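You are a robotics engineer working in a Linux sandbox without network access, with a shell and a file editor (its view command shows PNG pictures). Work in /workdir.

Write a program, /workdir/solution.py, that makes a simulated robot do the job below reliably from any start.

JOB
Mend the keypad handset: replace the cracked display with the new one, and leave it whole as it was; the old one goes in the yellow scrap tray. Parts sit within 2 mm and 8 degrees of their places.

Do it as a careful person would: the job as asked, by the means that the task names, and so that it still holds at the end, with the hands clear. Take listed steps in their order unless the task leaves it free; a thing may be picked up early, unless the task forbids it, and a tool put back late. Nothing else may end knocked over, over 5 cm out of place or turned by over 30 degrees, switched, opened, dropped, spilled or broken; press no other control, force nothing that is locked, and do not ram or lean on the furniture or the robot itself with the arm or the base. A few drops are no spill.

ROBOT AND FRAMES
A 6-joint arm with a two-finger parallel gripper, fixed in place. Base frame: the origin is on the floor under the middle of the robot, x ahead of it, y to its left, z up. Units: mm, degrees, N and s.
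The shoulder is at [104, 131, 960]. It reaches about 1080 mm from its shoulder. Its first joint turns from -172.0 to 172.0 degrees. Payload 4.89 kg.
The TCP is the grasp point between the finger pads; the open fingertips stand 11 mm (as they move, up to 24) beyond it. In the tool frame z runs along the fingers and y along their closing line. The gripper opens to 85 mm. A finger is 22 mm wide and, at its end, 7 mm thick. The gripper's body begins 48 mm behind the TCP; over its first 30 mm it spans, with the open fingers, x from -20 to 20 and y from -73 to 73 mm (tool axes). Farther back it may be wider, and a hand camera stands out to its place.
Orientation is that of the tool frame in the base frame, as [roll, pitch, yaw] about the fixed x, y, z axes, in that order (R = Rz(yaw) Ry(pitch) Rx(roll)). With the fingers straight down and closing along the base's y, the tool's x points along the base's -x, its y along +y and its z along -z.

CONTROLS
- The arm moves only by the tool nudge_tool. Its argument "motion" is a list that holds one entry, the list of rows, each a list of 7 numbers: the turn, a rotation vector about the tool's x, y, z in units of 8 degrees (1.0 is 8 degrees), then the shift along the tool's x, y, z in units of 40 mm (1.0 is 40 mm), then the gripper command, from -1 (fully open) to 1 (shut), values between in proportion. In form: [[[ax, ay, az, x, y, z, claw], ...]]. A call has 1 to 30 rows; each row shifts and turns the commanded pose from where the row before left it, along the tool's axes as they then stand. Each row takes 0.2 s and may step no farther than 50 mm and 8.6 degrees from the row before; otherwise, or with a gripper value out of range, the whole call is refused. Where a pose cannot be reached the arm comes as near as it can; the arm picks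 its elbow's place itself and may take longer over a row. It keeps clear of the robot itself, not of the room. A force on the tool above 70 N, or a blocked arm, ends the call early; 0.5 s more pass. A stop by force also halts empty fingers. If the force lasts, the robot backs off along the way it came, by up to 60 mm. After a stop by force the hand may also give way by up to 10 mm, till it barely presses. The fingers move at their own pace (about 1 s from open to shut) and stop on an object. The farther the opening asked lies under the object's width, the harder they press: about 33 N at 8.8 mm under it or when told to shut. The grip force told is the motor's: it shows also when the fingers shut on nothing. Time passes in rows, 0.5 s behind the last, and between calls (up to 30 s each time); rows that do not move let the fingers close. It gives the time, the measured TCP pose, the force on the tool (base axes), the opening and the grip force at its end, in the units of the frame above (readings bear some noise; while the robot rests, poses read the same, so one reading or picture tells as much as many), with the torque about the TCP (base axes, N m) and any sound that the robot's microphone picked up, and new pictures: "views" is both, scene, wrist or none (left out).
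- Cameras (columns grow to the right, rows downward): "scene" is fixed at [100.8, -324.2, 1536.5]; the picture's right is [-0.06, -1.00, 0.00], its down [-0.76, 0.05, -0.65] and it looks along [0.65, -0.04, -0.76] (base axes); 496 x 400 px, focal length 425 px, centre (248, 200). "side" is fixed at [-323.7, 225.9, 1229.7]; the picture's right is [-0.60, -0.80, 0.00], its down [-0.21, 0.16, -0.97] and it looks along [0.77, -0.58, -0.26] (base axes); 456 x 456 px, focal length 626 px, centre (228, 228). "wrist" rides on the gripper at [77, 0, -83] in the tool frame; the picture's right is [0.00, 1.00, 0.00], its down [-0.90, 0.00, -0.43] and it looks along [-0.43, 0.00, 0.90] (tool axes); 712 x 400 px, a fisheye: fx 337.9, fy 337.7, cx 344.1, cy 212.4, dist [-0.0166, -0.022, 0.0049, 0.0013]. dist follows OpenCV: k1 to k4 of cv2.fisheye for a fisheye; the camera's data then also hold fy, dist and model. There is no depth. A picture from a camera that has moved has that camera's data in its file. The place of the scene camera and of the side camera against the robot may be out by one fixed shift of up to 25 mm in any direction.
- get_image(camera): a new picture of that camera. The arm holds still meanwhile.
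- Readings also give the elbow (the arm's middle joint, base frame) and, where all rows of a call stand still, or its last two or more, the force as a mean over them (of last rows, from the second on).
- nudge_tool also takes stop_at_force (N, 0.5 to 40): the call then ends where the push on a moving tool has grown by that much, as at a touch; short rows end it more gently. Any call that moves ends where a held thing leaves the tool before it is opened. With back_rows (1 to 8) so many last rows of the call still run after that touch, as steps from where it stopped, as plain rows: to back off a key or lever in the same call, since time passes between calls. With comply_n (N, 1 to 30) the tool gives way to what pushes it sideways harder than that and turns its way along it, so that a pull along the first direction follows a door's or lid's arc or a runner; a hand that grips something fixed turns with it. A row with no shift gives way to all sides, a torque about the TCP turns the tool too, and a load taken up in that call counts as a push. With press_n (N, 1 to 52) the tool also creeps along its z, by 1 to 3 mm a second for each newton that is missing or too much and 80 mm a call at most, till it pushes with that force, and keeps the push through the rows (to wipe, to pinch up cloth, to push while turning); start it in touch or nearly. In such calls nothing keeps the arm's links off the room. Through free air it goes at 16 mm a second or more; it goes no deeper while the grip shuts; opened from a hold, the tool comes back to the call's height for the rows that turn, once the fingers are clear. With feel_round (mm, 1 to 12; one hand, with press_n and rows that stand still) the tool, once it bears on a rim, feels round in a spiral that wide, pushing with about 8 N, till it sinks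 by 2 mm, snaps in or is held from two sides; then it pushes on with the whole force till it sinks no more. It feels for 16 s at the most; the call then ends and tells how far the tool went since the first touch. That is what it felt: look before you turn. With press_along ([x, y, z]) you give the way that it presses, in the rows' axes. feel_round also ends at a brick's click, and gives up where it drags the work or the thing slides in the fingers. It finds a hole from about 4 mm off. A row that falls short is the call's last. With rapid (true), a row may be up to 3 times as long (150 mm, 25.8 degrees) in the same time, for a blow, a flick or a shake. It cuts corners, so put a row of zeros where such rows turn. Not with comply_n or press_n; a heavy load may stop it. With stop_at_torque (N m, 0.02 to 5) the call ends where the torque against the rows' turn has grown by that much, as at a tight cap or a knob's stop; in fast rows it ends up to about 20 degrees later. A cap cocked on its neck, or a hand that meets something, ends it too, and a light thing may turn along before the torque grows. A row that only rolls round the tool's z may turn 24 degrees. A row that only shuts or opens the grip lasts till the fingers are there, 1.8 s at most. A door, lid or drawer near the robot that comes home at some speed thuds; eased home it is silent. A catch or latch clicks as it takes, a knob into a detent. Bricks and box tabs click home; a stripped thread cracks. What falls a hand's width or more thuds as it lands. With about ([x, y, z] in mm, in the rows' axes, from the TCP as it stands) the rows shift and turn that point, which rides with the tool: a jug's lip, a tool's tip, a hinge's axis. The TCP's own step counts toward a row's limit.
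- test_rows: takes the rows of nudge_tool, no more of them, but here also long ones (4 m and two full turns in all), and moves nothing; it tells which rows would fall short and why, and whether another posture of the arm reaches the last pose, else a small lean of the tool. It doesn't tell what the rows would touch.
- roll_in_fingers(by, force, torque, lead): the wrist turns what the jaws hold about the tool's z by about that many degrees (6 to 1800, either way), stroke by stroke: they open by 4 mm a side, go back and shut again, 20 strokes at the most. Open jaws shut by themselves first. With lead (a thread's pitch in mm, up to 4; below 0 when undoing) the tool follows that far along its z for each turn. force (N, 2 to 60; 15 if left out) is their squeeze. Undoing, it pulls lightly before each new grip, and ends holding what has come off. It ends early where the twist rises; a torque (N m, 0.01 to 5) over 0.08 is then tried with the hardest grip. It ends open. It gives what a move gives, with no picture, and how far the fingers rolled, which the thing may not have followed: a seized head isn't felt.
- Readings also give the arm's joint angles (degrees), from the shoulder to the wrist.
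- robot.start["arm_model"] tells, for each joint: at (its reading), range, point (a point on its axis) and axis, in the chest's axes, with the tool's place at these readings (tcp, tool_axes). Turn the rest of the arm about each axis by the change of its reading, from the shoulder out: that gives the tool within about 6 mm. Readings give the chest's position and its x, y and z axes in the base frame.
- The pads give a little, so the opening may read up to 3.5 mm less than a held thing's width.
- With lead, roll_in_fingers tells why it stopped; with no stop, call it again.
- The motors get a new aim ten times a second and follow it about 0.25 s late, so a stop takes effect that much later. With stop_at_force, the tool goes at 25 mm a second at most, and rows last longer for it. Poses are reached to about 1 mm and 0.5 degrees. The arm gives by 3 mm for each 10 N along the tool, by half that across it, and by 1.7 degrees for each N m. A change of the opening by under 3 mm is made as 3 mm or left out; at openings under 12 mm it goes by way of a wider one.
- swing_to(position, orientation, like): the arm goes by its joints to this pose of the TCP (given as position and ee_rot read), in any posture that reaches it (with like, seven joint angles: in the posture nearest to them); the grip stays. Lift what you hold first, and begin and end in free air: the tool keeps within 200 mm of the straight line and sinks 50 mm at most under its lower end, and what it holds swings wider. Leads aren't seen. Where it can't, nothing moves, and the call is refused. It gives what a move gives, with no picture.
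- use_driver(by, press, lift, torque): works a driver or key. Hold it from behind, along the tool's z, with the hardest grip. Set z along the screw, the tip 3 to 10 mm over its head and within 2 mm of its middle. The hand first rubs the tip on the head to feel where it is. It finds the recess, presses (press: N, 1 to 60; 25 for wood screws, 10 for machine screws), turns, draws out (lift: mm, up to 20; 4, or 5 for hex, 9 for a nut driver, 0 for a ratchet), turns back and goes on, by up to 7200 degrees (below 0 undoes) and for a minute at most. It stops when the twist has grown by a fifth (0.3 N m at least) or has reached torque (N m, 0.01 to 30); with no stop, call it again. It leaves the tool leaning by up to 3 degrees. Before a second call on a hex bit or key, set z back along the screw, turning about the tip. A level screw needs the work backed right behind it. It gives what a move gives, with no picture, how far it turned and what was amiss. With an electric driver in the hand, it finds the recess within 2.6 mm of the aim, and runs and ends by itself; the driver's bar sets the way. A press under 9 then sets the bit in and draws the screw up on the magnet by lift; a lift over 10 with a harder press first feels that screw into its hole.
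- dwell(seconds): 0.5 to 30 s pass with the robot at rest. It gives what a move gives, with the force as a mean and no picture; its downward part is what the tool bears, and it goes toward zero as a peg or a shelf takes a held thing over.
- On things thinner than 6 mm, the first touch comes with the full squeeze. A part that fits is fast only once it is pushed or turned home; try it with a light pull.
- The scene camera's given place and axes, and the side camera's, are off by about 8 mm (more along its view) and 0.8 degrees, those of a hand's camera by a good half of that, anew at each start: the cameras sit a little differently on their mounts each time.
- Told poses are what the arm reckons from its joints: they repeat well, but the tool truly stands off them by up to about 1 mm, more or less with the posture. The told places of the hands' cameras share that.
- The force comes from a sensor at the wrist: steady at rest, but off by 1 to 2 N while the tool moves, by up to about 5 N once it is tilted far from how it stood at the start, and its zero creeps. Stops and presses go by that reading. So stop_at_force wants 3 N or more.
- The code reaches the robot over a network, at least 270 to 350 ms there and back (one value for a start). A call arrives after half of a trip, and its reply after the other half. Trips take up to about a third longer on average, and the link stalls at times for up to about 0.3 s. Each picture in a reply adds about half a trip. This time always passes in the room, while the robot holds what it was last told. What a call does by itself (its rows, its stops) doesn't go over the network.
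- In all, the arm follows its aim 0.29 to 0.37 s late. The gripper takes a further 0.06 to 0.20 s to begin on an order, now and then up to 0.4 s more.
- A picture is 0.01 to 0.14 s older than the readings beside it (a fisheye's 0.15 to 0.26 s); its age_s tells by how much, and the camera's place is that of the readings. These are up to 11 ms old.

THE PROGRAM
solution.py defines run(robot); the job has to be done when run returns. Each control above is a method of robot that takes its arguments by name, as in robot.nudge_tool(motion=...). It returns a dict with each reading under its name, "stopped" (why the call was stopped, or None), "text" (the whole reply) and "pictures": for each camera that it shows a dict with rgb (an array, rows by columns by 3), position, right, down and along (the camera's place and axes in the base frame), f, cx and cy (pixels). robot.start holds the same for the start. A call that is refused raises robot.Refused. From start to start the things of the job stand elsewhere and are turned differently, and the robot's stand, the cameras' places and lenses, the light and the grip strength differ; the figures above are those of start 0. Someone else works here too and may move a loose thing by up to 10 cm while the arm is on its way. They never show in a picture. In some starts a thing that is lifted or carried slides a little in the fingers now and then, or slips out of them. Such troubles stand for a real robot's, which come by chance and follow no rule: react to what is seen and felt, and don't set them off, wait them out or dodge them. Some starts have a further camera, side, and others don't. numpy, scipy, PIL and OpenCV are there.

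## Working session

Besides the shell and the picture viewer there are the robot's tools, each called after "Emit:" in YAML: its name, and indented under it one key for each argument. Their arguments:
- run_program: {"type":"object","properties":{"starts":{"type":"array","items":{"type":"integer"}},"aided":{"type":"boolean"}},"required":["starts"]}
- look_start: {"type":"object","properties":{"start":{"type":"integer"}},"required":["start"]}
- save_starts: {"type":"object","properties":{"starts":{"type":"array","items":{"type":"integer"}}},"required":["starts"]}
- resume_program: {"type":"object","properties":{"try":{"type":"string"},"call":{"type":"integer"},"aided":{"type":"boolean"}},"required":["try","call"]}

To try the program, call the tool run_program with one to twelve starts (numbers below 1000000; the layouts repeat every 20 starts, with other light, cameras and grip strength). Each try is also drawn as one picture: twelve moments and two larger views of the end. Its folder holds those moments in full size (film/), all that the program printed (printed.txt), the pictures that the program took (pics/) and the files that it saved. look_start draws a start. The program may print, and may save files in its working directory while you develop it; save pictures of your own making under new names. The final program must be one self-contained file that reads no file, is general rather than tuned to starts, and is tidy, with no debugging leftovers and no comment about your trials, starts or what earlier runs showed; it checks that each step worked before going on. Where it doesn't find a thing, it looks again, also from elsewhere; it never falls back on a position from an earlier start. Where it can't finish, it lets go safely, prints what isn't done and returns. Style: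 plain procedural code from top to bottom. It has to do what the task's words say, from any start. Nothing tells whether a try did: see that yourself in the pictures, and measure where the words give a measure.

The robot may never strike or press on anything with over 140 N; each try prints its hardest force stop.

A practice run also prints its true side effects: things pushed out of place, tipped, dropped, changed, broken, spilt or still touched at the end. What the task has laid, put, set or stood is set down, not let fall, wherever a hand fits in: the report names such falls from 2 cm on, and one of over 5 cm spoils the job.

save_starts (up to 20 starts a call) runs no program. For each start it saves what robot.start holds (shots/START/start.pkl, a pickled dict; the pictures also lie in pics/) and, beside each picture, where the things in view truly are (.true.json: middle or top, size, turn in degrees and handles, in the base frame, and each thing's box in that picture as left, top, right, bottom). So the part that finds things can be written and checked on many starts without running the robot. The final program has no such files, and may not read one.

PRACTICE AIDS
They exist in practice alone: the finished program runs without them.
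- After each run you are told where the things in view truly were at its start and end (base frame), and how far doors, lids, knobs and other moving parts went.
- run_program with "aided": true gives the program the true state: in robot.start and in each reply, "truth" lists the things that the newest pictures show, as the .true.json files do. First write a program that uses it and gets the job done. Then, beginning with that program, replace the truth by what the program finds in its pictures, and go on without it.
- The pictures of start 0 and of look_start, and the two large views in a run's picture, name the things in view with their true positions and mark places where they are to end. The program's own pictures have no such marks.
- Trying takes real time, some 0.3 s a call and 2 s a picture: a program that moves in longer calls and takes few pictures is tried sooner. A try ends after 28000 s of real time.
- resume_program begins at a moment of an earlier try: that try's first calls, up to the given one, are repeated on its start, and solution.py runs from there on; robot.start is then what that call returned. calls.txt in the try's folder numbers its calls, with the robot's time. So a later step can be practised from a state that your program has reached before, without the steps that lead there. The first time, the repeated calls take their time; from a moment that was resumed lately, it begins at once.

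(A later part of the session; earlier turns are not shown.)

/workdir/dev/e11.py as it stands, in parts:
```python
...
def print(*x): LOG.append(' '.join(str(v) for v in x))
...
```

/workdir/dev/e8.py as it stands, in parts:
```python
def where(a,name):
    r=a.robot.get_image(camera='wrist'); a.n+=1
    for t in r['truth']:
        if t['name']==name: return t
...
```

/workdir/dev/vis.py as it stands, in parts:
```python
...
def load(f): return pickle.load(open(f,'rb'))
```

View /workdir/pics/m.png

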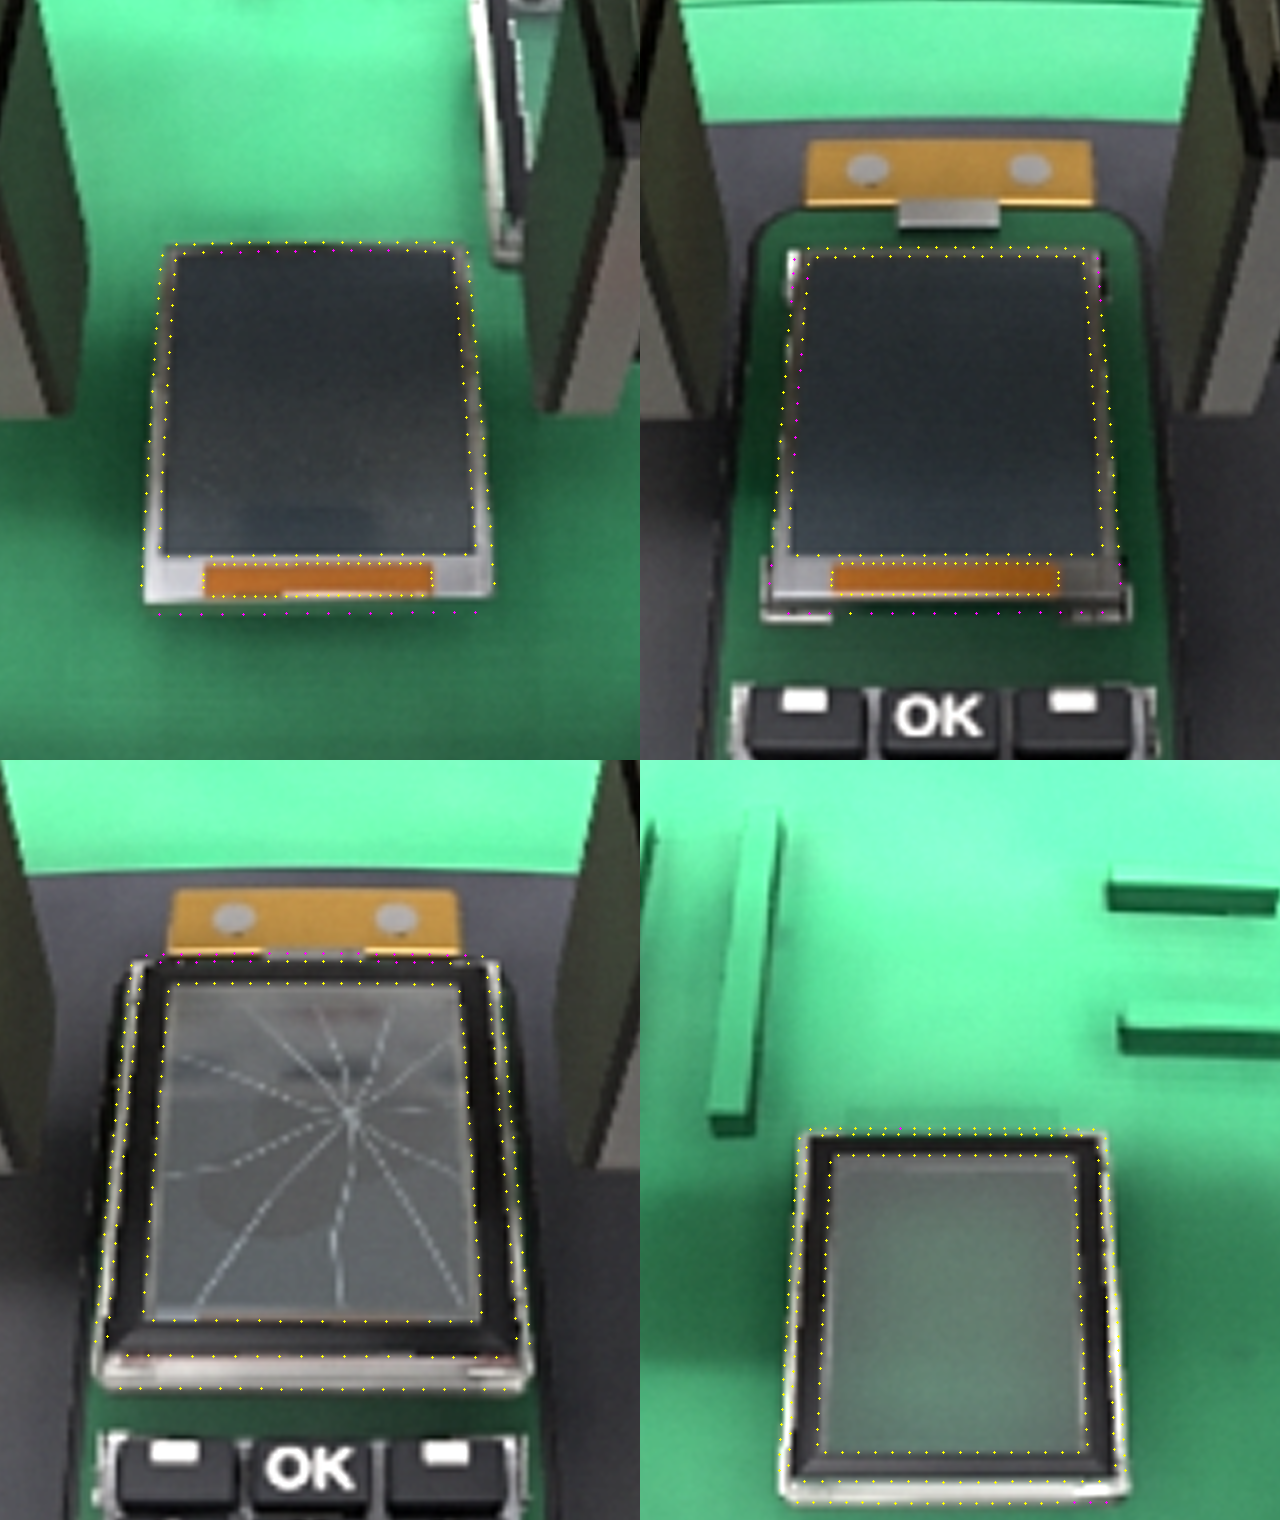

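```bash
cd /workdir; cat > dev/p1.py <<'E'
"""Swap the cracked display of the keypad handset for the new one.

Lengths are in mm and angles in degrees. Poses are 4 x 4 matrices. A part's frame lies in the middle of its foot, with
x toward the keypad and z up; the jig's frame lies in the middle of the handset's board.
"""
import cv2
import numpy as np
from scipy.ndimage import gaussian_filter1d
from scipy.optimize import least_squares
from scipy.spatial.transform import Rotation

now = {}  # the robot, its last reply, its commanded pose, the camera's true mount and where the things are


# ---------------------------------------------------------------- geometry

def frame(place=(0, 0, 0), turn=(0, 0, 0)):
    pose = np.eye(4)
    pose[:3, :3] = Rotation.from_euler('xyz', turn, degrees=True).as_matrix()
    pose[:3, 3] = place
    return pose


def apply(pose, points):
    return points @ pose[:3, :3].T + pose[:3, 3]


def seen_from(origin, pose):
    return np.linalg.inv(origin) @ pose


def angles(pose):
    return Rotation.from_matrix(pose[:3, :3]).as_euler('xyz', degrees=True)


def yaw(pose):
    return np.degrees(np.arctan2(pose[1, 0], pose[0, 0]))


def tilt(pose):
    return np.degrees(np.arccos(min(1.0, abs(pose[2, 2]))))


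def wrap(angle):
    return (angle + 180) % 360 - 180


def level(pose, height=None):
    return frame([*pose[:2, 3], pose[2, 3] if height is None else height], [0, 0, yaw(pose)])


def raised(pose, by):
    return frame([0, 0, by]) @ pose


def tip(gap):
    """How far the fingertips stand beyond the TCP at this opening."""
    return np.sqrt(57.15 ** 2 - (gap / 2 - 6) ** 2) - 33.4


def outline(back, front, half, top, tint, foot=None, corner=1.0, sides='fbs', hole=False, step=2.0):
    """Edge points of a rectangle (front, back, sides): place, outward normal, the tint that fades outward, layer.

    With a foot, the top edge (layer 1) counts where the wall faces away from the camera, else the foot (layer -1).
    """
    xs = np.linspace(back + corner, front - corner, max(2, int((front - back - 2 * corner) / step) + 1))
    ys = np.linspace(corner - half, half - corner, max(2, int(2 * (half - corner) / step) + 1))
    rim = [(x, side * half, 0, side) for side in (1, -1) for x in xs if 's' in sides]
    rim += [(front, y, 1, 0) for y in ys if 'f' in sides] + [(back, y, -1, 0) for y in ys if 'b' in sides]
    out = -1 if hole else 1
    layers = [(top, 0)] if foot is None else [(top, 1), (foot, -1)]
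    return np.array([(x, y, z, out * a, out * b, 0, *tint, layer) for z, layer in layers for x, y, a, b in rim])


# ---------------------------------------------------------------- the things of the job

LIGHT = np.array([0.33, 0.34, 0.33])
RED = np.array([1.0, -1.3, 0.3])
GREEN = np.array([-0.8, 1.3, -0.5])
WARM = np.array([0.8, 0.2, -1.0])

PLATE, MAT = -15.0, -22.0  # heights of the jig's plate and of the mat, from the board
JIG = np.vstack([outline(-84.9, 84.9, 54.9, PLATE, -GREEN, foot=-21, corner=9, step=4),
                 outline(56, 67.1, 17.5, -1.4, WARM, foot=PLATE, corner=1.5, sides='fs'),
                 outline(-67.1, -56, 17.5, -1.4, WARM, foot=PLATE, corner=1.5, sides='bs')])
COVER = np.vstack([outline(-55.8, 55.8, 24.05, 8.6, RED, foot=0, corner=9),
                   outline(-44.8, -1.05, 16.87, 8.6, RED, foot=7.9, corner=2, hole=True),
                   outline(9.35, 47.7, 18.2, 8.6, RED, foot=7.9, corner=2, hole=True)])
WINDOW = np.vstack([outline(-20.8, 20.8, 16.0, 6.6, LIGHT), outline(-24.3, 24.3, 19.2, 6.6, -LIGHT, foot=5.5, corner=2)])
BEZEL = np.vstack([WINDOW, outline(-25.3, 25.3, 20.5, 5.5, LIGHT - GREEN, foot=0, corner=1.5)])
DISPLAY = np.vstack([outline(-21.95, 21.95, 17.05, 3.5, -GREEN, corner=1.5), outline(-20.43, 17.44, 15.44, 3.5, -LIGHT),
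                     outline(18.37, 21.77, 10.95, 3.6, WARM, step=1)])
TRAY = outline(-45, 45, 60, 14, WARM + LIGHT, foot=-4, corner=10, step=3)
EDGES = {'jig': JIG, 'cover': COVER, 'bezel': BEZEL, 'cracked display': DISPLAY, 'new display': DISPLAY, 'tray': TRAY}


# ---------------------------------------------------------------- seeing

def view_of(picture, reply=None):
    """A picture with its camera's pose; one from the wrist also has the hand's state."""
    told = np.eye(4)
    told[:3, :3] = Rotation.from_matrix(np.array([picture[key] for key in ('right', 'down', 'along')]).T).as_matrix()
    told[:3, 3] = picture['position']
    view = dict(picture, rgb=picture['rgb'].astype(np.float32), told=told)
    if reply is not None:
        view.update(tool=frame(reply['position'], reply['ee_rot']), gap=reply['finger_gap'])
    return view


def camera(view):
    return view['told'] @ now['mount'] if 'tool' in view else view['told']


def project(view, points):
    eye = camera(view)
    x, y, z = np.moveaxis((points - eye[:3, 3]) @ eye[:3, :3], -1, 0)
    if 'dist' in view:
        radius = np.hypot(x, y) + 1e-9
        angle = np.arctan2(radius, z)
        scale = angle * np.polyval([*view['dist'][::-1], 1], np.minimum(angle, 1.3) ** 2) / radius
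    else:
        scale = 1 / np.maximum(z, 1e-3)
    return np.stack([view['cx'] + view['f'] * scale * x, view['cy'] + view.get('fy', view['f']) * scale * y], -1)


def sample(view, pixels):
    pixels = np.clip(pixels, -9, 9999).astype(np.float32)
    return cv2.remap(view['rgb'], pixels[..., 0], pixels[..., 1], cv2.INTER_CUBIC)


def in_sight(view, points):
    """Which points lie in the wrist picture and not behind a finger."""
    u, v = np.moveaxis(project(view, points), -1, 0)
    rows, columns = view['rgb'].shape[:2]
    clear = (u > 4) & (u < columns - 5) & (v > 4) & (v < rows - 5) & (np.hypot(u - view['cx'], v - view['cy']) < 335)
    eye = seen_from(view['tool'], camera(view))[:3, 3]
    rays = apply(np.linalg.inv(view['tool']), points) - eye + 1e-9
    pad, end = view['gap'] / 2, tip(view['gap'])
    for box in (((-12, pad - 0.8, -60), (12, pad + 8.5, end + 0.8)), ((-9, pad, -60), (9, pad + 17, end - 7)),
                ((-20, pad + 3, -60), (20, pad + 50, end - 33))):
        for side in (1, -1):
            a, b = ((np.array(corner) * (1, side, 1) - eye) / rays for corner in box)
            enters = np.minimum(a, b).max(-1)
            clear &= (enters > np.maximum(a, b).min(-1)) | (enters > 1)
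    return clear


def plane(pose, half_x, half_y, height=0.0, step=1.0):
    """A grid of points on a plane of the pose's frame, indexed by x and then y."""
    x, y = np.meshgrid(np.arange(-half_x, half_x + 1e-6, step), np.arange(-half_y, half_y + 1e-6, step), indexing='ij')
    return apply(pose, np.stack([x, y, np.full_like(x, height)], -1))


def is_green(rgb):
    return (rgb[..., 1] > 1.3 * rgb[..., 0]) & (rgb[..., 1] > 1.12 * rgb[..., 2]) & (rgb[..., 1] > 35)


def match(view, edges, pose, reach):
    """For each edge point in sight: its index, the picture's edge within reach (pixels), its normal and a weight."""
    points, normals = apply(pose, edges[:, :3]), edges[:, 3:6] @ pose[:3, :3].T
    faces = ((camera(view)[:3, 3] - points) * normals).sum(1)
    index = np.nonzero(in_sight(view, points) & (faces * edges[:, 9] <= 0))[0]
    if len(index) == 0:
        return index, np.zeros((0, 2)), np.zeros((0, 2)), np.zeros(0)
    points, normals = points[index], normals[index]
    pixels = project(view, points)
    along = project(view, points + 0.5 * np.cross(normals, pose[:3, 2])) - pixels
    along /= np.linalg.norm(along, axis=1)[:, None]
    across = along[:, ::-1] * (1, -1)
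    across *= np.sign(((project(view, points + 0.5 * normals) - pixels) * across).sum(1))[:, None]
    steps = np.arange(-reach - 3, reach + 3.01, 0.25)
    line = pixels[:, None] + steps[:, None] * across[:, None]
    profile = sum(sample(view, line + shift * along[:, None]) for shift in range(-2, 3)) / 5
    fall = -4 * gaussian_filter1d((profile * edges[index, None, 6:9]).sum(-1), 2.5, axis=1, order=1)
    before, here, after, steps = fall[:, 11:-13], fall[:, 12:-12], fall[:, 13:-11], steps[12:-12]
    merit = np.where((here >= before) & (here > after) & (here > 1.5), here * np.exp(-0.5 * (steps / reach) ** 2), 0)
    best = np.arange(len(index)), merit.argmax(1)
    bend = np.minimum(before[best] - 2 * here[best] + after[best], -1e-6)
    offset = steps[best[1]] + 0.125 * np.clip((before[best] - after[best]) / bend, -1, 1)
    return index, pixels + offset[:, None] * across, across, np.tanh(here[best] / 8) * (merit[best] > 0)


def misses(view, edges, pose, found, reach):
    """How far the edges lie off their matches, with the outliers damped."""
    index, pixels, across, weight = found
    return weight * np.arcsinh(((project(view, apply(pose, edges[index, :3])) - pixels) * across).sum(1) * 5 / reach)


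def agreement(view, edges, pose):
    """The share of the edges that the picture shows where the pose puts them."""
    weight = match(view, edges, pose, 1)[3]
    return weight.sum() / max(len(weight), 0.4 * (edges[:, 9] >= 0).sum())


def pose_errors(change, views, edges, guess, found, reach, slack):
    pose = guess @ frame(change[:3], change[3:])
    return np.concatenate([misses(view, edges, pose, hits, reach) for view, hits in zip(views, found)] + [change / slack])


def fit(views, edges, guess, height=3.0, lean=3.0, reaches=(5, 3, 2, 2)):
    """The pose near the guess that suits the views best, and its agreement. Height and lean say how free those are."""
    slack = np.array([5, 5, height, lean, lean, 5])
    change, pose = np.zeros(6), guess
    for reach in reaches:
        found = [match(view, edges, pose, reach) for view in views]
        change = least_squares(pose_errors, change, method='lm', max_nfev=70,
                               args=(views, edges, guess, found, reach, slack)).x
        pose = guess @ frame(change[:3], change[3:])
    return pose, min(agreement(view, edges, pose) for view in views)


def search(view, edges, centre, span, turn, count):
    """The likeliest poses of the edges in the centre's plane, within span and turn of it."""
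    edges = edges[edges[:, 9] >= 0][::2]
    radius = int(np.hypot(edges[:, 0], edges[:, 1]).max()) + 2
    kinds, kind_of = np.unique(edges[:, [2, 6, 7, 8]], axis=0, return_inverse=True)
    falls = []
    for height, *tint in kinds:
        points = plane(centre, span + radius, span + radius, height)
        slope = np.array(np.gradient(cv2.GaussianBlur(sample(view, project(view, points)) @ tint, (0, 0), 0.7)))
        falls.append((-slope / (np.hypot(*slope) + 4) * in_sight(view, points)).astype(np.float32))
    size = 2 * span + 1
    best, best_turn = np.full((size, size), -1e9), np.zeros((size, size))
    for angle in np.linspace(-turn, turn, 2 * int(turn * radius / 100) + 3):
        spin = frame(turn=[0, 0, angle])[:2, :2]
        score = np.zeros((size, size), np.float32)
        for edge, kind in zip(edges, kind_of.ravel()):
            i, j = np.round(spin @ edge[:2]).astype(int) + radius
            for fall, share in zip(falls[kind], spin @ edge[3:5]):
                score += fall[i:i + size, j:j + size] * np.float32(share)
        best_turn[score > best] = angle
        best = np.maximum(best, score)
    poses = []
    for _ in range(count):
        i, j = np.unravel_index(best.argmax(), best.shape)
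        poses.append(centre @ frame([i - span, j - span, 0], [0, 0, best_turn[i, j]]))
        best[max(0, i - 3):i + 4, max(0, j - 3):j + 4] = -1e9
    return poses


def cracks(view, pose):
    """How much fine bright detail the glass of a display shows."""
    points = plane(pose @ frame([-2, 0, 0]), 15, 12, 3.5, 0.5)
    glass = cv2.GaussianBlur(sample(view, project(view, points)) @ LIGHT, (0, 0), 0.7)
    lines = cv2.morphologyEx(glass, cv2.MORPH_TOPHAT, np.ones((7, 7)))
    return np.percentile(lines * in_sight(view, points), 90)


def red_shapes(view):
    """Rough poses of what looks like the cover on the green mat, the likeliest first."""
    eye = camera(view)[:3, 3]
    points = plane(frame([0, 0, 750]), 1100, 1100, step=2)
    rgb = sample(view, project(view, points))
    red = (rgb[..., 0] > 1.6 * rgb[..., 1:].max(-1)) & (rgb[..., 0] > 50)
    red = cv2.morphologyEx(red.astype(np.uint8), cv2.MORPH_CLOSE, np.ones((5, 5)))
    green, shapes = is_green(rgb), []
    for contour in cv2.findContours(red, cv2.RETR_EXTERNAL, cv2.CHAIN_APPROX_NONE)[0]:
        middle, sides, angle = cv2.minAreaRect(contour)
        length = 2 * max(sides)
        if 70 < length < 170 and 1.6 < max(sides) / (min(sides) + 1) < 3:
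            around = np.zeros_like(red)
            cv2.circle(around, (int(middle[0]), int(middle[1])), int(max(sides)), 1, int(max(sides) / 3))
            place = eye + (points[int(middle[1]), int(middle[0])] - eye) * 113 / length - (0, 0, 7)
            shapes.append((green[around > 0].mean(), frame(place, [0, 0, 90 * (sides[0] > sides[1]) - angle])))
    return [pose for share, pose in sorted(shapes, key=lambda shape: -shape[0]) if share > 0.3]
E
cat > dev/t1.py <<'E'
import sys; sys.path.insert(0,'/workdir/dev')
from p1 import *; import pickle,json,glob,time
np.set_printoptions(suppress=True,precision=1,linewidth=220)
now['mount']=np.eye(4)
for st in range(20):
    s=pickle.load(open(f'/workdir/shots/{st}/start.pkl','rb'))
    f=glob.glob(f'/workdir/shots/{st}/**/*scene.true.json',recursive=True)[0]; tr=json.load(open(f))
    tr=tr['things'] if isinstance(tr,dict) else tr
    H=np.array([t for t in tr if 'cover' in t['name']][0]['centre'])-[0,0,4]
    out=[]
    for cam,p in s['pictures'].items():
        for T in red_shapes(view_of(p,s if cam=='wrist' else None)): out.append(f'{cam} {T[:3,3]-H} {yaw(T):.0f}')
    print(st,s['position'],s['ee_rot'][2],s['chest position'][2],H,out)
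E
time python3 dev/t1.py
```

```text
0 [568.8, -31.2, 1059.9] -180.0 960.1 [ 635. -473.  765.] ['scene [-10.    1.4  47.8] -90', 'wrist [-10.9  27.3  29.4] -90', 'side [-68.7  43.2  47. ] -90']
1 [556.9, 66.4, 991.3] -180.0 960.0 [ 635. -473.  765.] ['scene [-25.7  28.8  41.1] -89', 'wrist [-24.2  58.   40.7] -90', 'side [-115.6   64.5   57.3] -88']
2 [517.0, -148.1, 1056.8] 180.0 960.2 [ 685. -573.  765.] ['scene [-66.9  30.4  55.9] -90', 'wrist [-17.2  27.7  12.6] -90', 'side [-165.2  154.8   89.8] 90']
3 [69.4, -615.2, 1085.0] 180.0 959.9 [ 585. -473.  765.] ['scene [ 5.4 -4.3 27.7] -90', 'wrist [-18.9  -4.4  15.1] -90']
4 [411.8, -213.9, 996.7] 180.0 960.0 [ 635. -573.  765.] ['scene [-17.   17.1  28.2] 90', 'wrist [-15.   18.3  25.6] 90', 'side [-59.7  59.   53.3] -90']
5 [96.0, -436.2, 1045.2] 180.0 960.0 [ 635. -523.  765.] ['scene [ 7.6 17.5 24.6] -90', 'side [57.8 93.2 44.6] -90']
6 [499.9, -285.9, 999.2] 180.0 959.9 [ 535. -523.  765.] ['scene [-33.9  36.4  47.4] 89', 'wrist [-1.6 12.8 17. ] -90', 'side [-17.2 -16.6  26.2] 90']
7 [494.8, -154.0, 1086.1] -180.0 960.0 [ 585. -473.  765.] ['scene [ 0.6  7.5 36.7] 90', 'wrist [-9.9 20.6 27.2] -90', 'side [-88.6  40.   28.3] -90']
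8 [98.7, -579.6, 1038.0] -180.0 960.1 [ 585. -573.  765.] ['scene [13.7 17.3 30.2] -89', 'side [-62.8   5.9  35.8] 89']
9 [618.8, -98.4, 1063.7] 180.0 959.9 [ 535. -473.  765.] ['scene [ 8.   1.2 25.5] -90', 'wrist [-3.7 18.  19. ] -90', 'side [-48.6  46.4  31.7] 89']
10 [621.3, -114.9, 1023.3] 180.0 959.9 [ 585. -473.  765.] ['scene [-26.6   8.8  35.8] -90', 'wrist [-13.1  19.9  24.7] -90', 'side [-90.5  84.2  76.6] -90']
11 [178.8, -503.8, 1019.9] 180.0 960.0 [ 485. -573.  765.] ['scene [ 7.4  1.6 10.6] -90', 'wrist [-9.4  1.6  9.3] 90', 'side [-22.6  27.   18.1] -90']
12 [591.5, -51.2, 1077.8] -179.9 960.1 [ 635. -523.  765.] ['scene [-19.   28.8  30.8] 89', 'wrist [-2.4 24.6  8.3] -90', 'side [-23.1 -22.9  22.2] -90']
13 [540.6, -7.8, 1013.6] 180.0 960.1 [ 635. -523.  765.] ['scene [27.5 44.2 58.8] -90', 'wrist [-26.   51.2  32.3] -90', 'side [-108.4  101.6   73.8] -90']
14 [349.6, -326.7, 987.4] -180.0 960.1 [ 635. -473.  765.] ['scene [13.  28.1 52.8] -90', 'side [-36.8  -8.7  14.5] -90']
15 [77.4, -477.8, 1044.5] 179.7 960.0 [ 635. -473.  765.] ['scene [ 2.7 41.9 44.3] 90']
16 [145.4, -491.4, 1029.3] 180.0 959.9 [ 585. -473.  765.] ['scene [16.8 34.2 53. ] -90', 'wrist [-9.4  0.2 -6.6] -90', 'side [-68.9  19.3  50.8] -90']
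17 [388.0, -513.9, 1000.9] -180.0 960.2 [ 635. -523.  765.] ['scene [18.1 28.7 59.4] -90', 'wrist [-7.   1.3 -7.8] -90', 'side [-53.1  18.8  20.1] -90']
18 [272.6, -388.9, 987.9] -180.0 959.9 [ 635. -523.  765.] ['scene [-3.4 -7.3 17. ] -90', 'side [-73.2  51.5  40.2] -90']
19 [524.9, -147.8, 1063.4] 180.0 960.1 [ 585. -473.  765.] ['scene [-23.1   6.8  27.2] -90', 'wrist [-11.6  14.3  24.5] -90', 'side [44.4 47.5 28.9] -90']
real	0m6.341s
user	0m6.550s
sys	0m0.404s
```

```bash
cd /workdir; sed -i 's/\* 113 \/ length/* 117 \/ length/' dev/p1.py; cat > dev/t2.py <<'E'
import sys; sys.path.insert(0,'/workdir/dev')
from p1 import *; import pickle,json,glob,time
np.set_printoptions(suppress=True,precision=1,linewidth=220)
MOUNT=pickle.load(open('/workdir/dev/mount.pkl','rb'))
NAMES={'cover':'red front cover','bezel':'white display bezel','cracked display':'cracked display','new display':'new display'}
for st in (1,2,4,7):
    S=pickle.load(open(f'/workdir/runs/012_start{st}/shots.pkl','rb')); now['mount'],J=MOUNT[st]
    for i,name in ((0,'new display'),(0,'tray'),(0,'bezel'),(0,'jig'),(13,'cover'),(21,'bezel'),(21,'new display'),(len(S)-1,'cracked display'),(len(S)-1,'bezel')):
        v=view_of(S[i]['pic'],S[i]); t0=time.time()
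        c=search(v,EDGES[name],raised(J,{'jig':0,'tray':-18}.get(name,-18)),240,180,5); t1=time.time()
        out=[]
        for T in c:
            T,q=fit([v],EDGES[name],T,10,5); R=seen_from(J,T)
            out.append(f"{q:.2f} {R[:3,3].round().astype(int)} y{yaw(R):.0f} t{tilt(R):.0f}"+(f" c{cracks(v,T):.0f}" if 'display' in name else ''))
        print(st,i,name,f'{t1-t0:.1f}s {time.time()-t1:.1f}s',' | '.join(out))
E
time python3 dev/t2.py
```

```text
1 0 new display 1.8s 0.2s 0.96 [ 55 110 -14] y3 t1 c2 | 0.96 [ 55 110 -15] y3 t1 c2 | 0.51 [  98 -203  -17] y-1 t7 c2 | 0.96 [ 55 110 -14] y3 t1 c2 | 0.42 [45 -3  2] y-88 t9 c32
1 0 tray 2.2s 0.1s 0.99 [  73 -159  -24] y-0 t1 | 1.00 [  73 -162  -25] y179 t5 | 0.73 [  73 -145  -24] y0 t1 | 0.73 [  73 -145  -24] y0 t1 | 0.99 [  73 -159  -24] y-0 t1
1 0 bezel 2.4s 0.3s 0.37 [-68  36 -30] y1 t6 | 0.36 [-65 -29 -19] y-85 t10 | 0.35 [-25  34 -11] y1 t4 | 0.37 [ 62 114   8] y91 t11 | 0.32 [ 65 -31 -32] y-90 t6
1 0 jig 4.8s 0.1s 0.83 [0 0 0] y0 t0 | 0.83 [0 0 0] y0 t0 | 0.83 [0 0 0] y-180 t0 | 0.83 [0 0 0] y-180 t0 | 0.83 [0 0 0] y-180 t0
1 13 cover 4.0s 0.2s 0.24 [-57  -2 -20] y91 t3 | 0.24 [-58   2 -21] y-91 t3 | 0.23 [  53 -148  -16] y90 t1 | 0.20 [  11 -172  -17] y-91 t1 | 0.22 [-25  29 -20] y-180 t1
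1 21 bezel 2.4s 0.2s 0.73 [  0 153 -23] y180 t1 | 0.50 [  6 152 -22] y0 t1 | 0.47 [ 27  -2 -20] y-90 t15 | 0.45 [ 27   3 -20] y-90 t10 | 0.50 [  1 145 -21] y178 t8
1 21 new display 1.7s 0.2s 0.96 [ 52 110 -15] y1 t0 c1 | 0.50 [ 11  -4 -11] y-180 t11 c51 | 0.50 [ 12   4 -10] y178 t7 c51 | 0.50 [ 53 102 -15] y2 t5 c4 | 0.48 [ 52 115 -15] y1 t4 c2
1 25 cracked display 1.7s 0.2s 0.93 [ 52 110 -15] y1 t0 c2 | 0.44 [ 101 -216  -25] y-2 t5 c3 | 0.36 [ 53  94 -15] y2 t1 c15 | 0.93 [ 52 110 -15] y1 t0 c2 | 0.38 [  43 -214  -22] y-178 t3 c2
1 25 bezel 2.4s 0.2s 0.79 [ -2 158 -25] y-179 t2 | 0.66 [  9 134 -15] y93 t4 | 0.52 [ -2 142 -19] y91 t1 | 0.57 [  9 149 -20] y1 t2 | 0.64 [  3 142 -19] y176 t9
2 0 new display 1.8s 0.3s 0.97 [ 56 109 -12] y3 t2 c2 | 0.64 [ 52 111 -21] y-179 t9 c2 | 0.48 [  98 -202  -17] y-1 t7 c2 | 0.96 [ 55 110 -15] y3 t2 c2 | 0.39 [  48 -203  -18] y-177 t6 c2
2 0 tray 2.3s 0.1s 1.00 [  73 -162  -25] y179 t5 | 0.73 [  73 -146  -24] y-0 t0 | 1.00 [  73 -162  -25] y179 t5 | 0.81 [  73 -159  -24] y180 t0 | 0.73 [  73 -146  -24] y0 t0
2 0 bezel 2.4s 0.3s 0.36 [-64  35 -27] y-3 t2 | 0.47 [ 46 112 -38] y-175 t12 | 0.43 [ 16 -33 -13] y-178 t15 | 0.41 [ 26 -34 -18] y-179 t14 | 0.28 [-55 -25  -6] y93 t5
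2 0 jig 4.7s 0.1s 0.84 [0 0 0] y0 t0 | 0.84 [0 0 0] y0 t0 | 0.84 [0 0 0] y-180 t0 | 0.84 [0 0 0] y-180 t0 | 0.84 [0 0 0] y-180 t0
2 13 cover 3.8s 0.2s 0.27 [ 73 105 -21] y-87 t21 | 0.22 [  53 -147  -16] y90 t2 | 0.21 [  11 -177  -18] y-92 t3 | 0.50 [116 108 -20] y90 t11 | 0.24 [  53 -151  -19] y90 t1
2 21 bezel 2.5s 0.2s 0.80 [ -1 152 -22] y-180 t1 | 0.49 [  5 148 -18] y-179 t3 | 0.50 [ -1 146 -21] y178 t6 | 0.47 [ 27  -3 -23] y89 t14 | 0.49 [ 27   2 -23] y-90 t13
2 21 new display 1.8s 0.2s 0.97 [ 54 110 -15] y2 t0 c2 | 0.54 [ 54 102 -14] y2 t5 c12 | 0.53 [ 11  -4 -13] y179 t10 c48 | 0.36 [-13 156 -25] y-91 t2 c3 | 0.47 [-26  -1  -8] y1 t3 c24
2 54 cracked display 1.8s 0.2s 0.83 [  86 -135  -18] y-0 t1 c41 | 0.57 [ 100 -132  -14] y-0 t1 c29 | 0.60 [  82 -133  -16] y-180 t0 c40 | 0.43 [ 100 -125  -12] y-1 t4 c31 | 0.55 [  86 -132  -17] y-0 t9 c42
2 54 bezel 2.4s 0.3s 0.32 [-67  38 -29] y179 t2 | 0.27 [-61 -29 -16] y-89 t3 | 0.41 [  84 -130  -23] y-91 t1 | 0.33 [-70 -40 -32] y179 t1 | 0.30 [-71   2 -27] y91 t2
4 0 new display 1.8s 0.2s 0.98 [ 55 110 -15] y3 t0 c1 | 0.54 [  48 -204  -17] y-178 t5 c2 | 0.52 [  98 -203  -17] y-1 t8 c2 | 0.98 [ 55 110 -15] y3 t1 c1 | 0.98 [ 55 110 -15] y3 t0 c1
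4 0 tray 2.2s 0.1s 0.96 [  73 -160  -25] y0 t0 | 1.00 [  72 -163  -26] y-1 t4 | 0.72 [  73 -146  -25] y1 t2 | 0.96 [  73 -160  -25] y-180 t0 | 0.72 [  73 -146  -25] y1 t2
4 0 bezel 2.4s 0.2s 0.43 [-60  35 -22] y-3 t2 | 0.43 [  97 -131  -30] y-89 t7 | 0.33 [-28  35 -16] y2 t7 | 0.38 [  92 -126  -29] y2 t11 | 0.33 [-28  35 -16] y1 t6
4 0 jig 4.6s 0.1s 0.85 [0 0 0] y0 t1 | 0.85 [0 0 0] y-180 t1 | 0.85 [0 0 0] y-180 t1 | 0.85 [0 0 0] y-180 t1 | 0.85 [0 0 0] y-180 t1
4 13 cover 3.9s 0.2s 0.26 [  53 -149  -19] y91 t3 | 0.24 [-57   2 -20] y-91 t2 | 0.24 [-55  -3 -19] y90 t0 | 0.23 [ 71  98 -14] y-92 t5 | 0.27 [-65  71 -23] y-179 t2
4 21 bezel 2.4s 0.2s 0.74 [ -1 152 -23] y-180 t1 | 0.49 [  0 144 -21] y178 t8 | 0.47 [  5 150 -21] y0 t1 | 0.43 [ 27  -4 -18] y90 t4 | 0.74 [ -1 152 -23] y0 t1
4 21 new display 1.7s 0.2s 0.96 [ 52 110 -16] y2 t0 c1 | 0.53 [ 11  -4 -11] y-179 t10 c57 | 0.48 [ 52 101 -16] y2 t1 c8 | 0.53 [  6   7 -25] y180 t7 c63 | 0.52 [ 52 114 -16] y2 t3 c2
4 54 cracked display 1.7s 0.2s 0.87 [  87 -135  -19] y0 t1 c52 | 0.58 [ 102 -137  -21] y-0 t2 c40 | 0.43 [ 102 -130  -19] y-1 t5 c40 | 0.54 [  87 -130  -19] y0 t3 c53 | 0.65 [  84 -133  -17] y-180 t0 c52
4 54 bezel 2.4s 0.3s 0.27 [-64   1 -25] y-180 t1 | 0.40 [-74  32 -25] y85 t18 | 0.29 [-62 -28 -16] y90 t10 | 0.29 [-69  -4 -24] y91 t6 | 0.28 [-70   4 -24] y90 t7
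7 0 new display 1.7s 0.2s 0.99 [ 55 110 -16] y3 t1 c1 | 0.99 [ 55 110 -16] y3 t1 c1 | 0.99 [ 55 110 -15] y3 t0 c1 | 0.53 [  48 -204  -17] y-176 t6 c2 | 0.42 [44  2 -1] y90 t5 c38
7 0 tray 2.2s 0.1s 0.97 [  73 -159  -24] y180 t1 | 1.00 [  73 -162  -25] y179 t5 | 0.74 [  73 -145  -23] y-0 t1 | 0.97 [  73 -159  -24] y180 t1 | 0.74 [  73 -145  -23] y-0 t1
7 0 bezel 2.3s 0.2s 0.37 [-63  34 -24] y-1 t7 | 0.33 [-31  34 -25] y1 t8 | 0.33 [-32  34 -25] y1 t8 | 0.33 [-31  34 -24] y1 t8 | 0.33 [-46  33 -23] y-179 t7
7 0 jig 4.6s 0.1s 0.85 [0 0 0] y0 t0 | 0.85 [0 0 0] y-180 t0 | 0.85 [0 0 0] y-180 t0 | 0.85 [0 0 0] y-180 t0 | 0.85 [0 0 0] y0 t0
7 13 cover 3.8s 0.2s 0.25 [ 74 106 -22] y-87 t25 | 0.27 [110 111 -16] y-91 t7 | 0.53 [117 110 -19] y89 t12 | 0.24 [-58  -2 -21] y91 t3 | 0.20 [  11 -178  -20] y-91 t1
7 21 bezel 2.4s 0.2s 0.78 [  0 152 -23] y-180 t1 | 0.53 [  0 146 -21] y179 t4 | 0.59 [  8 136  -8] y-178 t6 | 0.51 [ -6 157 -27] y2 t3 | 0.46 [ 27  -4 -21] y90 t4
7 21 new display 1.7s 0.2s 0.98 [ 52 110 -16] y1 t1 c1 | 0.52 [ 10  -4 -13] y-179 t10 c64 | 0.62 [-27  -1  -8] y1 t6 c33 | 0.54 [ 10   4 -12] y179 t10 c63 | 0.40 [ 47 106 -15] y92 t3 c16
7 54 cracked display 1.7s 0.2s 0.89 [  87 -135  -18] y-0 t1 c62 | 0.58 [ 102 -136  -20] y-1 t2 c46 | 0.52 [  87 -129  -18] y-0 t2 c74 | 0.43 [ 102 -130  -19] y-2 t5 c58 | 0.48 [  82 -137  -23] y-90 t2 c72
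7 54 bezel 2.4s 0.3s 0.30 [-70  -4 -27] y90 t1 | 0.42 [-71 -40 -33] y180 t2 | 0.44 [-72  39 -32] y-1 t3 | 0.32 [-62 -28 -16] y-91 t7 | 0.33 [-71  32 -27] y89 t5
real	1m40.231s
user	1m39.766s
sys	0m0.880s
```

```bash
cd /workdir; python3 - <<'E'
s=open('dev/p1.py').read()
s=s.replace("TRAY = outline(-45, 45, 60, 14, WARM + LIGHT, foot=-4, corner=10, step=3)","TRAY = outline(-45, 45, 60, 18, WARM + LIGHT, corner=10, step=3)")
open('dev/p1.py','w').write(s)
E
cat > dev/t3.py <<'E'
import sys; sys.path.insert(0,'/workdir/dev')
from p1 import *; import pickle,json,glob,time
np.set_printoptions(suppress=True,precision=1,linewidth=220)
MOUNT=pickle.load(open('/workdir/dev/mount.pkl','rb'))
NAMES={'cover':'red front cover','bezel':'white display bezel','cracked display':'cracked display','new display':'new display'}
for st in (2,4,5,7):
    S=pickle.load(open(f'/workdir/runs/012_start{st}/shots.pkl','rb')); now['mount'],J=MOUNT[st]
    v=view_of(S[0]['pic'],S[0]); T,q=fit([v],TRAY,search(v,TRAY,raised(J,MAT),240,90,1)[0],0.3,0.2); print('tray',seen_from(J,T)[:3,3],q)
    for name,i0 in (('cover',7),('bezel',15),('cracked display',23),('new display',31),('bezel',39),('cover',47)):
        out=[]
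        for i in (i0,i0+1,i0+3,i0+4):
            s=S[i]; v=view_of(s['pic'],s); t=[t for t in s['truth'] if t['name']==NAMES[name]]
            if not t: continue
            t=t[0]; G=v['tool']@frame([0,0,tip(s['finger_gap'])+0.6],[180,0,0])
            T,q=fit([v],EDGES[name],G,1.5,3,(8,5,3,2,2)); R=seen_from(G,T); Jq=fit([v],JIG,J,0.01,0.01)
            out.append(f"{q:.2f} {R[:3,3]} {angles(R)} e{T[:2,3]-t['centre'][:2]} t{tilt(T):.1f}/{t['tilt']}")
        print(st,name[:5],' | '.join(out[:3]))
E
time python3 dev/t3.py
```

```text
tray [  75.8 -154.4  -21.6] 0.9999695730282899
2 cover 0.94 [-0.5  0.1 -0.3] [-0.3  0.  -0. ] e[-0.  -0.1] t0.3/0 | 0.90 [-0.5  0.  -0.4] [-0.5  0.2  0. ] e[ 0.1 -0.4] t0.5/0 | 0.94 [-0.1  0.2 -3.1] [-0.4 -0.2 -0.1] e[-0.1  0.2] t0.4/0
2 bezel 0.80 [0.4 0.3 0.3] [-0.  -0.5 -0.3] e[ 0.  -0.1] t0.6/0 | 0.76 [ 0.8 -0.2 -0.2] [-0.1 -0.9 -0.3] e[0.3 0.2] t1.0/0 | 0.85 [ 0.5  0.1 -0.2] [-0.4 -0.5 -0.4] e[ 0.3 -0.4] t0.7/0
2 crack 0.66 [ 0.6  0.  -0.2] [ 0.3 -0.3  0.1] e[0.1 0.1] t0.4/0 | 0.59 [ 0.8 -0.2 -0.5] [ 0.3 -0.2  0.1] e[-0.   0.1] t0.3/0 | 0.48 [1.  0.  1.2] [-0.6  1.6  0.8] e[0.2 0.2] t1.8/0
2 new d 0.77 [-0.5 -0.1  0. ] [-1.7  0.1  0.1] e[ 0.  -0.4] t1.6/1 | 0.72 [-0.5 -0.3 -0.2] [-1.9 -0.1  0. ] e[-0.1 -0.2] t1.8/2 | 0.62 [-0.9  0.1  1. ] [ 0.8  4.4 -0.5] e[ 0.1 -0.5] t4.4/2
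2 bezel 0.87 [-0.7  0.2 -0.3] [-0.6 -0.3 -0.1] e[-0.1 -0.5] t0.7/0 | 0.78 [-0.5  0.3 -0.2] [-0.8 -0.2 -0.2] e[-0.1  0.2] t0.9/0 | 0.78 [-0.5  0.2 -0. ] [-0.8 -0.2 -0.1] e[-0.3  0.3] t0.9/0
2 cover 0.96 [-0.2 -0.2 -0.5] [-0.6  0.8  0. ] e[0.3 0.2] t0.5/0 | 0.99 [-0.  -0.1 -0.6] [-0.3  0.8 -0. ] e[-0.   0.2] t0.3/0 | 0.88 [-0.2  0.2 -0.9] [-0.6  0.8 -0. ] e[ 0.3 -0.7] t1.3/1
tray [  75.6 -154.6  -22. ] 0.9999652186131469
4 cover 0.88 [ 0.3  0.3 -0.1] [ 0.4  0.3 -0. ] e[-0.5 -0.1] t0.6/0 | 0.90 [ 0.3 -0.1 -0.4] [ 0.5 -0.4 -0. ] e[-0.1 -0.1] t0.7/0 | 0.88 [ 0.2 -0.1 -0.3] [0.4 0.2 0. ] e[-0.4 -0.2] t0.6/0
4 bezel 0.79 [-1.1  0.1 -0.6] [-0.  -0.2 -0.2] e[-0.9 -0.9] t0.4/0 | 0.77 [-1.6  0.1 -0.1] [-0.2  2.8 -0.2] e[ 0.  -1.1] t2.7/0 | 0.87 [-1.  -0.1 -0.3] [ 0.3 -0.2 -0.3] e[-0.8 -0.8] t0.4/1
4 crack 0.70 [-0.2 -0.1 -0.4] [-0.1 -0.   0.2] e[-0.1 -0. ] t0.3/0 | 0.66 [-0.4 -0.2 -0.4] [-0.  -0.1  0.2] e[0. 0.] t0.4/0 | 0.57 [-1.4 -0.2 -0.8] [-0.3  2.5  0.3] e[-0.  -1.2] t2.7/1
4 new d 0.88 [-0.5 -0.2  0.6] [-2.8 -0.  -0. ] e[ 0.3 -0.2] t2.9/3 | 0.77 [-0.2 -0.   0.4] [-2.7 -0.2 -0.1] e[-0.1 -0.6] t2.9/3 | 0.71 [-0.5 -0.1  1.1] [-2.5 -0.4  0. ] e[ 0.2 -0.5] t2.7/3
4 bezel 0.81 [-0.9 -0.3 -0.1] [-0.3 -1.1 -0. ] e[-0.6  0. ] t1.1/0 | 0.80 [-1.1  0.1  0.3] [-0.1 -1.2 -0.1] e[-0.7 -0.9] t1.1/0 | 0.77 [-0.8  0.  -0.1] [-0.2 -1.1 -0.1] e[-0.3 -0.7] t1.2/0
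4 cover 0.91 [ 0.4 -0.  -0.7] [-0.1  0.1 -0.1] e[-0.1  0.2] t0.3/0 | 0.99 [ 0.7  0.3 -0.5] [ 0.2 -0.6 -0. ] e[-1.  -0.4] t0.9/1 | 0.88 [ 0.5 -0.2 -0.8] [ 0.1  0.  -0.1] e[-0.5 -0.6] t0.3/0
tray [  75.8 -154.2  -21.1] 0.9999469706727147
5 cover 0.95 [-0.1 -0.1 -0.2] [ 0.  -0.1 -0.1] e[ 0.5 -0.1] t0.2/0 | 0.95 [-0.2  0.  -0.3] [ 0.2 -0.  -0.1] e[0.4 0.1] t0.1/0 | 0.98 [-0.5 -0.  -0. ] [ 0.2 -0.  -0.2] e[ 1.2 -0.6] t0.3/1
5 bezel 0.76 [-0.   0.1 -0.5] [ 0.  -0.8  0.3] e[ 1.1 -0.2] t0.6/0 | 0.72 [ 0.3  0.  -0.4] [ 0.1 -0.1  0.3] e[1.2 0.2] t0.1/0 | 0.76 [-0.   0.1  0. ] [-0.3 -0.2  0.2] e[ 0.8 -0. ] t0.5/0
5 crack 0.67 [-0.7  0.  -1.4] [-0.2 -0.   0.4] e[ 0.8 -0.4] t0.3/0 | 0.56 [-0.4 -0.1 -0.8] [-0.7 -0.1  0.7] e[ 0.4 -0.1] t0.6/0 | 0.45 [-0.1 -0.4  0.6] [-2.4  1.   1.1] e[1.5 0.2] t2.6/0
5 new d 0.80 [-0.3  0.2 -0.2] [ 2.6 -0.   0.1] e[ 0.8 -0. ] t3.0/3 | 0.71 [-0.1 -0.1 -0.5] [ 2.6 -0.2  0. ] e[ 0.6 -0.6] t3.0/3 | 0.61 [-0.3  0.1  0.2] [ 1.7 -0.8  0.2] e[0.9 0.1] t1.7/1
5 bezel 0.78 [-0.3  0.3 -0.4] [ 0.2 -0.9  0.1] e[ 0.9 -0.2] t0.8/0 | 0.78 [ 0.1  0.1 -0.3] [-0.2 -0.4  0. ] e[ 1.  -0.4] t0.5/1 | 0.76 [-0.3  0.2 -0.3] [ 0.  -0.6  0.1] e[ 0.6 -0.4] t0.7/1
5 cover 0.94 [-1.1 -0.1 -1. ] [-0.   0.3 -0.3] e[ 0.8 -0. ] t0.2/0 | 0.99 [-1.1 -0.  -1. ] [ 0.   0.4 -0.3] e[0.8 0.3] t0.3/0 | 0.94 [-1.1 -0.  -0.9] [-0.1  0.3 -0.2] e[ 1.2 -0.2] t0.3/0
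tray [  75.8 -154.1  -21.7] 0.9999844492653075
7 cover 0.92 [ 0.3 -0.1 -0.7] [-0.  -0.1 -0.1] e[-0.1  0.2] t0.1/0 | 0.99 [ 0.2  0.2 -0.8] [-0.4 -0.1 -0.1] e[-0.3  0.1] t0.3/0 | 0.99 [-0.2 -0.3 -0.9] [-0.3 -0.  -0.1] e[0.5 0.5] t0.5/0
7 bezel 0.78 [ 0.6 -0.4 -0.2] [-0.6 -1.  -0.1] e[0.5 0.2] t0.9/0 | 0.77 [0.5 0.1 0.2] [ 0.1 -0.1 -0.1] e[0.1 0.5] t0.2/0 | 0.81 [ 0.9 -0.2  0.1] [-0.1 -0.1 -0.2] e[0.4 0.9] t0.5/1
7 crack 0.70 [ 0.2  0.2 -0.6] [-0.2  0.1  0. ] e[-0.   0.1] t0.1/0 | 0.68 [-0.  -0.1 -0.5] [-0.1  0.6 -0.1] e[0.2 0.2] t0.6/0 | 0.66 [-0.1 -0.4 -0.7] [-1.9  1.1  0.2] e[-0.2 -0.2] t2.3/0
7 new d 0.87 [ 0.3 -0.2  0.6] [-3.5  0.1 -0.1] e[0.3 0.3] t3.5/3 | 0.78 [ 0.2 -0.1  0.6] [-3.3 -0.1 -0.1] e[0.3 0.4] t3.4/4 | 0.75 [ 0.5 -0.3  0.8] [-3.8 -0.6  0.1] e[-0.2  0. ] t3.8/4
7 bezel 0.85 [ 0.   0.  -0.1] [-0.2 -0.4 -0.2] e[-0.2  0.5] t0.5/0 | 0.82 [ 0.4  0.2 -0.1] [-0.3 -0.4 -0.2] e[-0.2 -0. ] t0.5/0 | 0.79 [ 0.1  0.2 -0.3] [-0.3 -0.7 -0.2] e[-0.4 -0.1] t0.9/0
7 cover 0.92 [-0.5 -0.3  0.3] [-0.1 -0.1 -0.1] e[0.3 0.3] t0.2/0 | 1.00 [-0.4  0.2 -0. ] [-0.1 -0.1 -0.1] e[0.2 0.1] t0.2/0 | 0.91 [-0.5  0.2 -0.7] [-0.2 -0.1 -0. ] e[-0.2 -0.2] t0.5/1
real	0m10.944s
user	0m10.698s
sys	0m0.360s
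```

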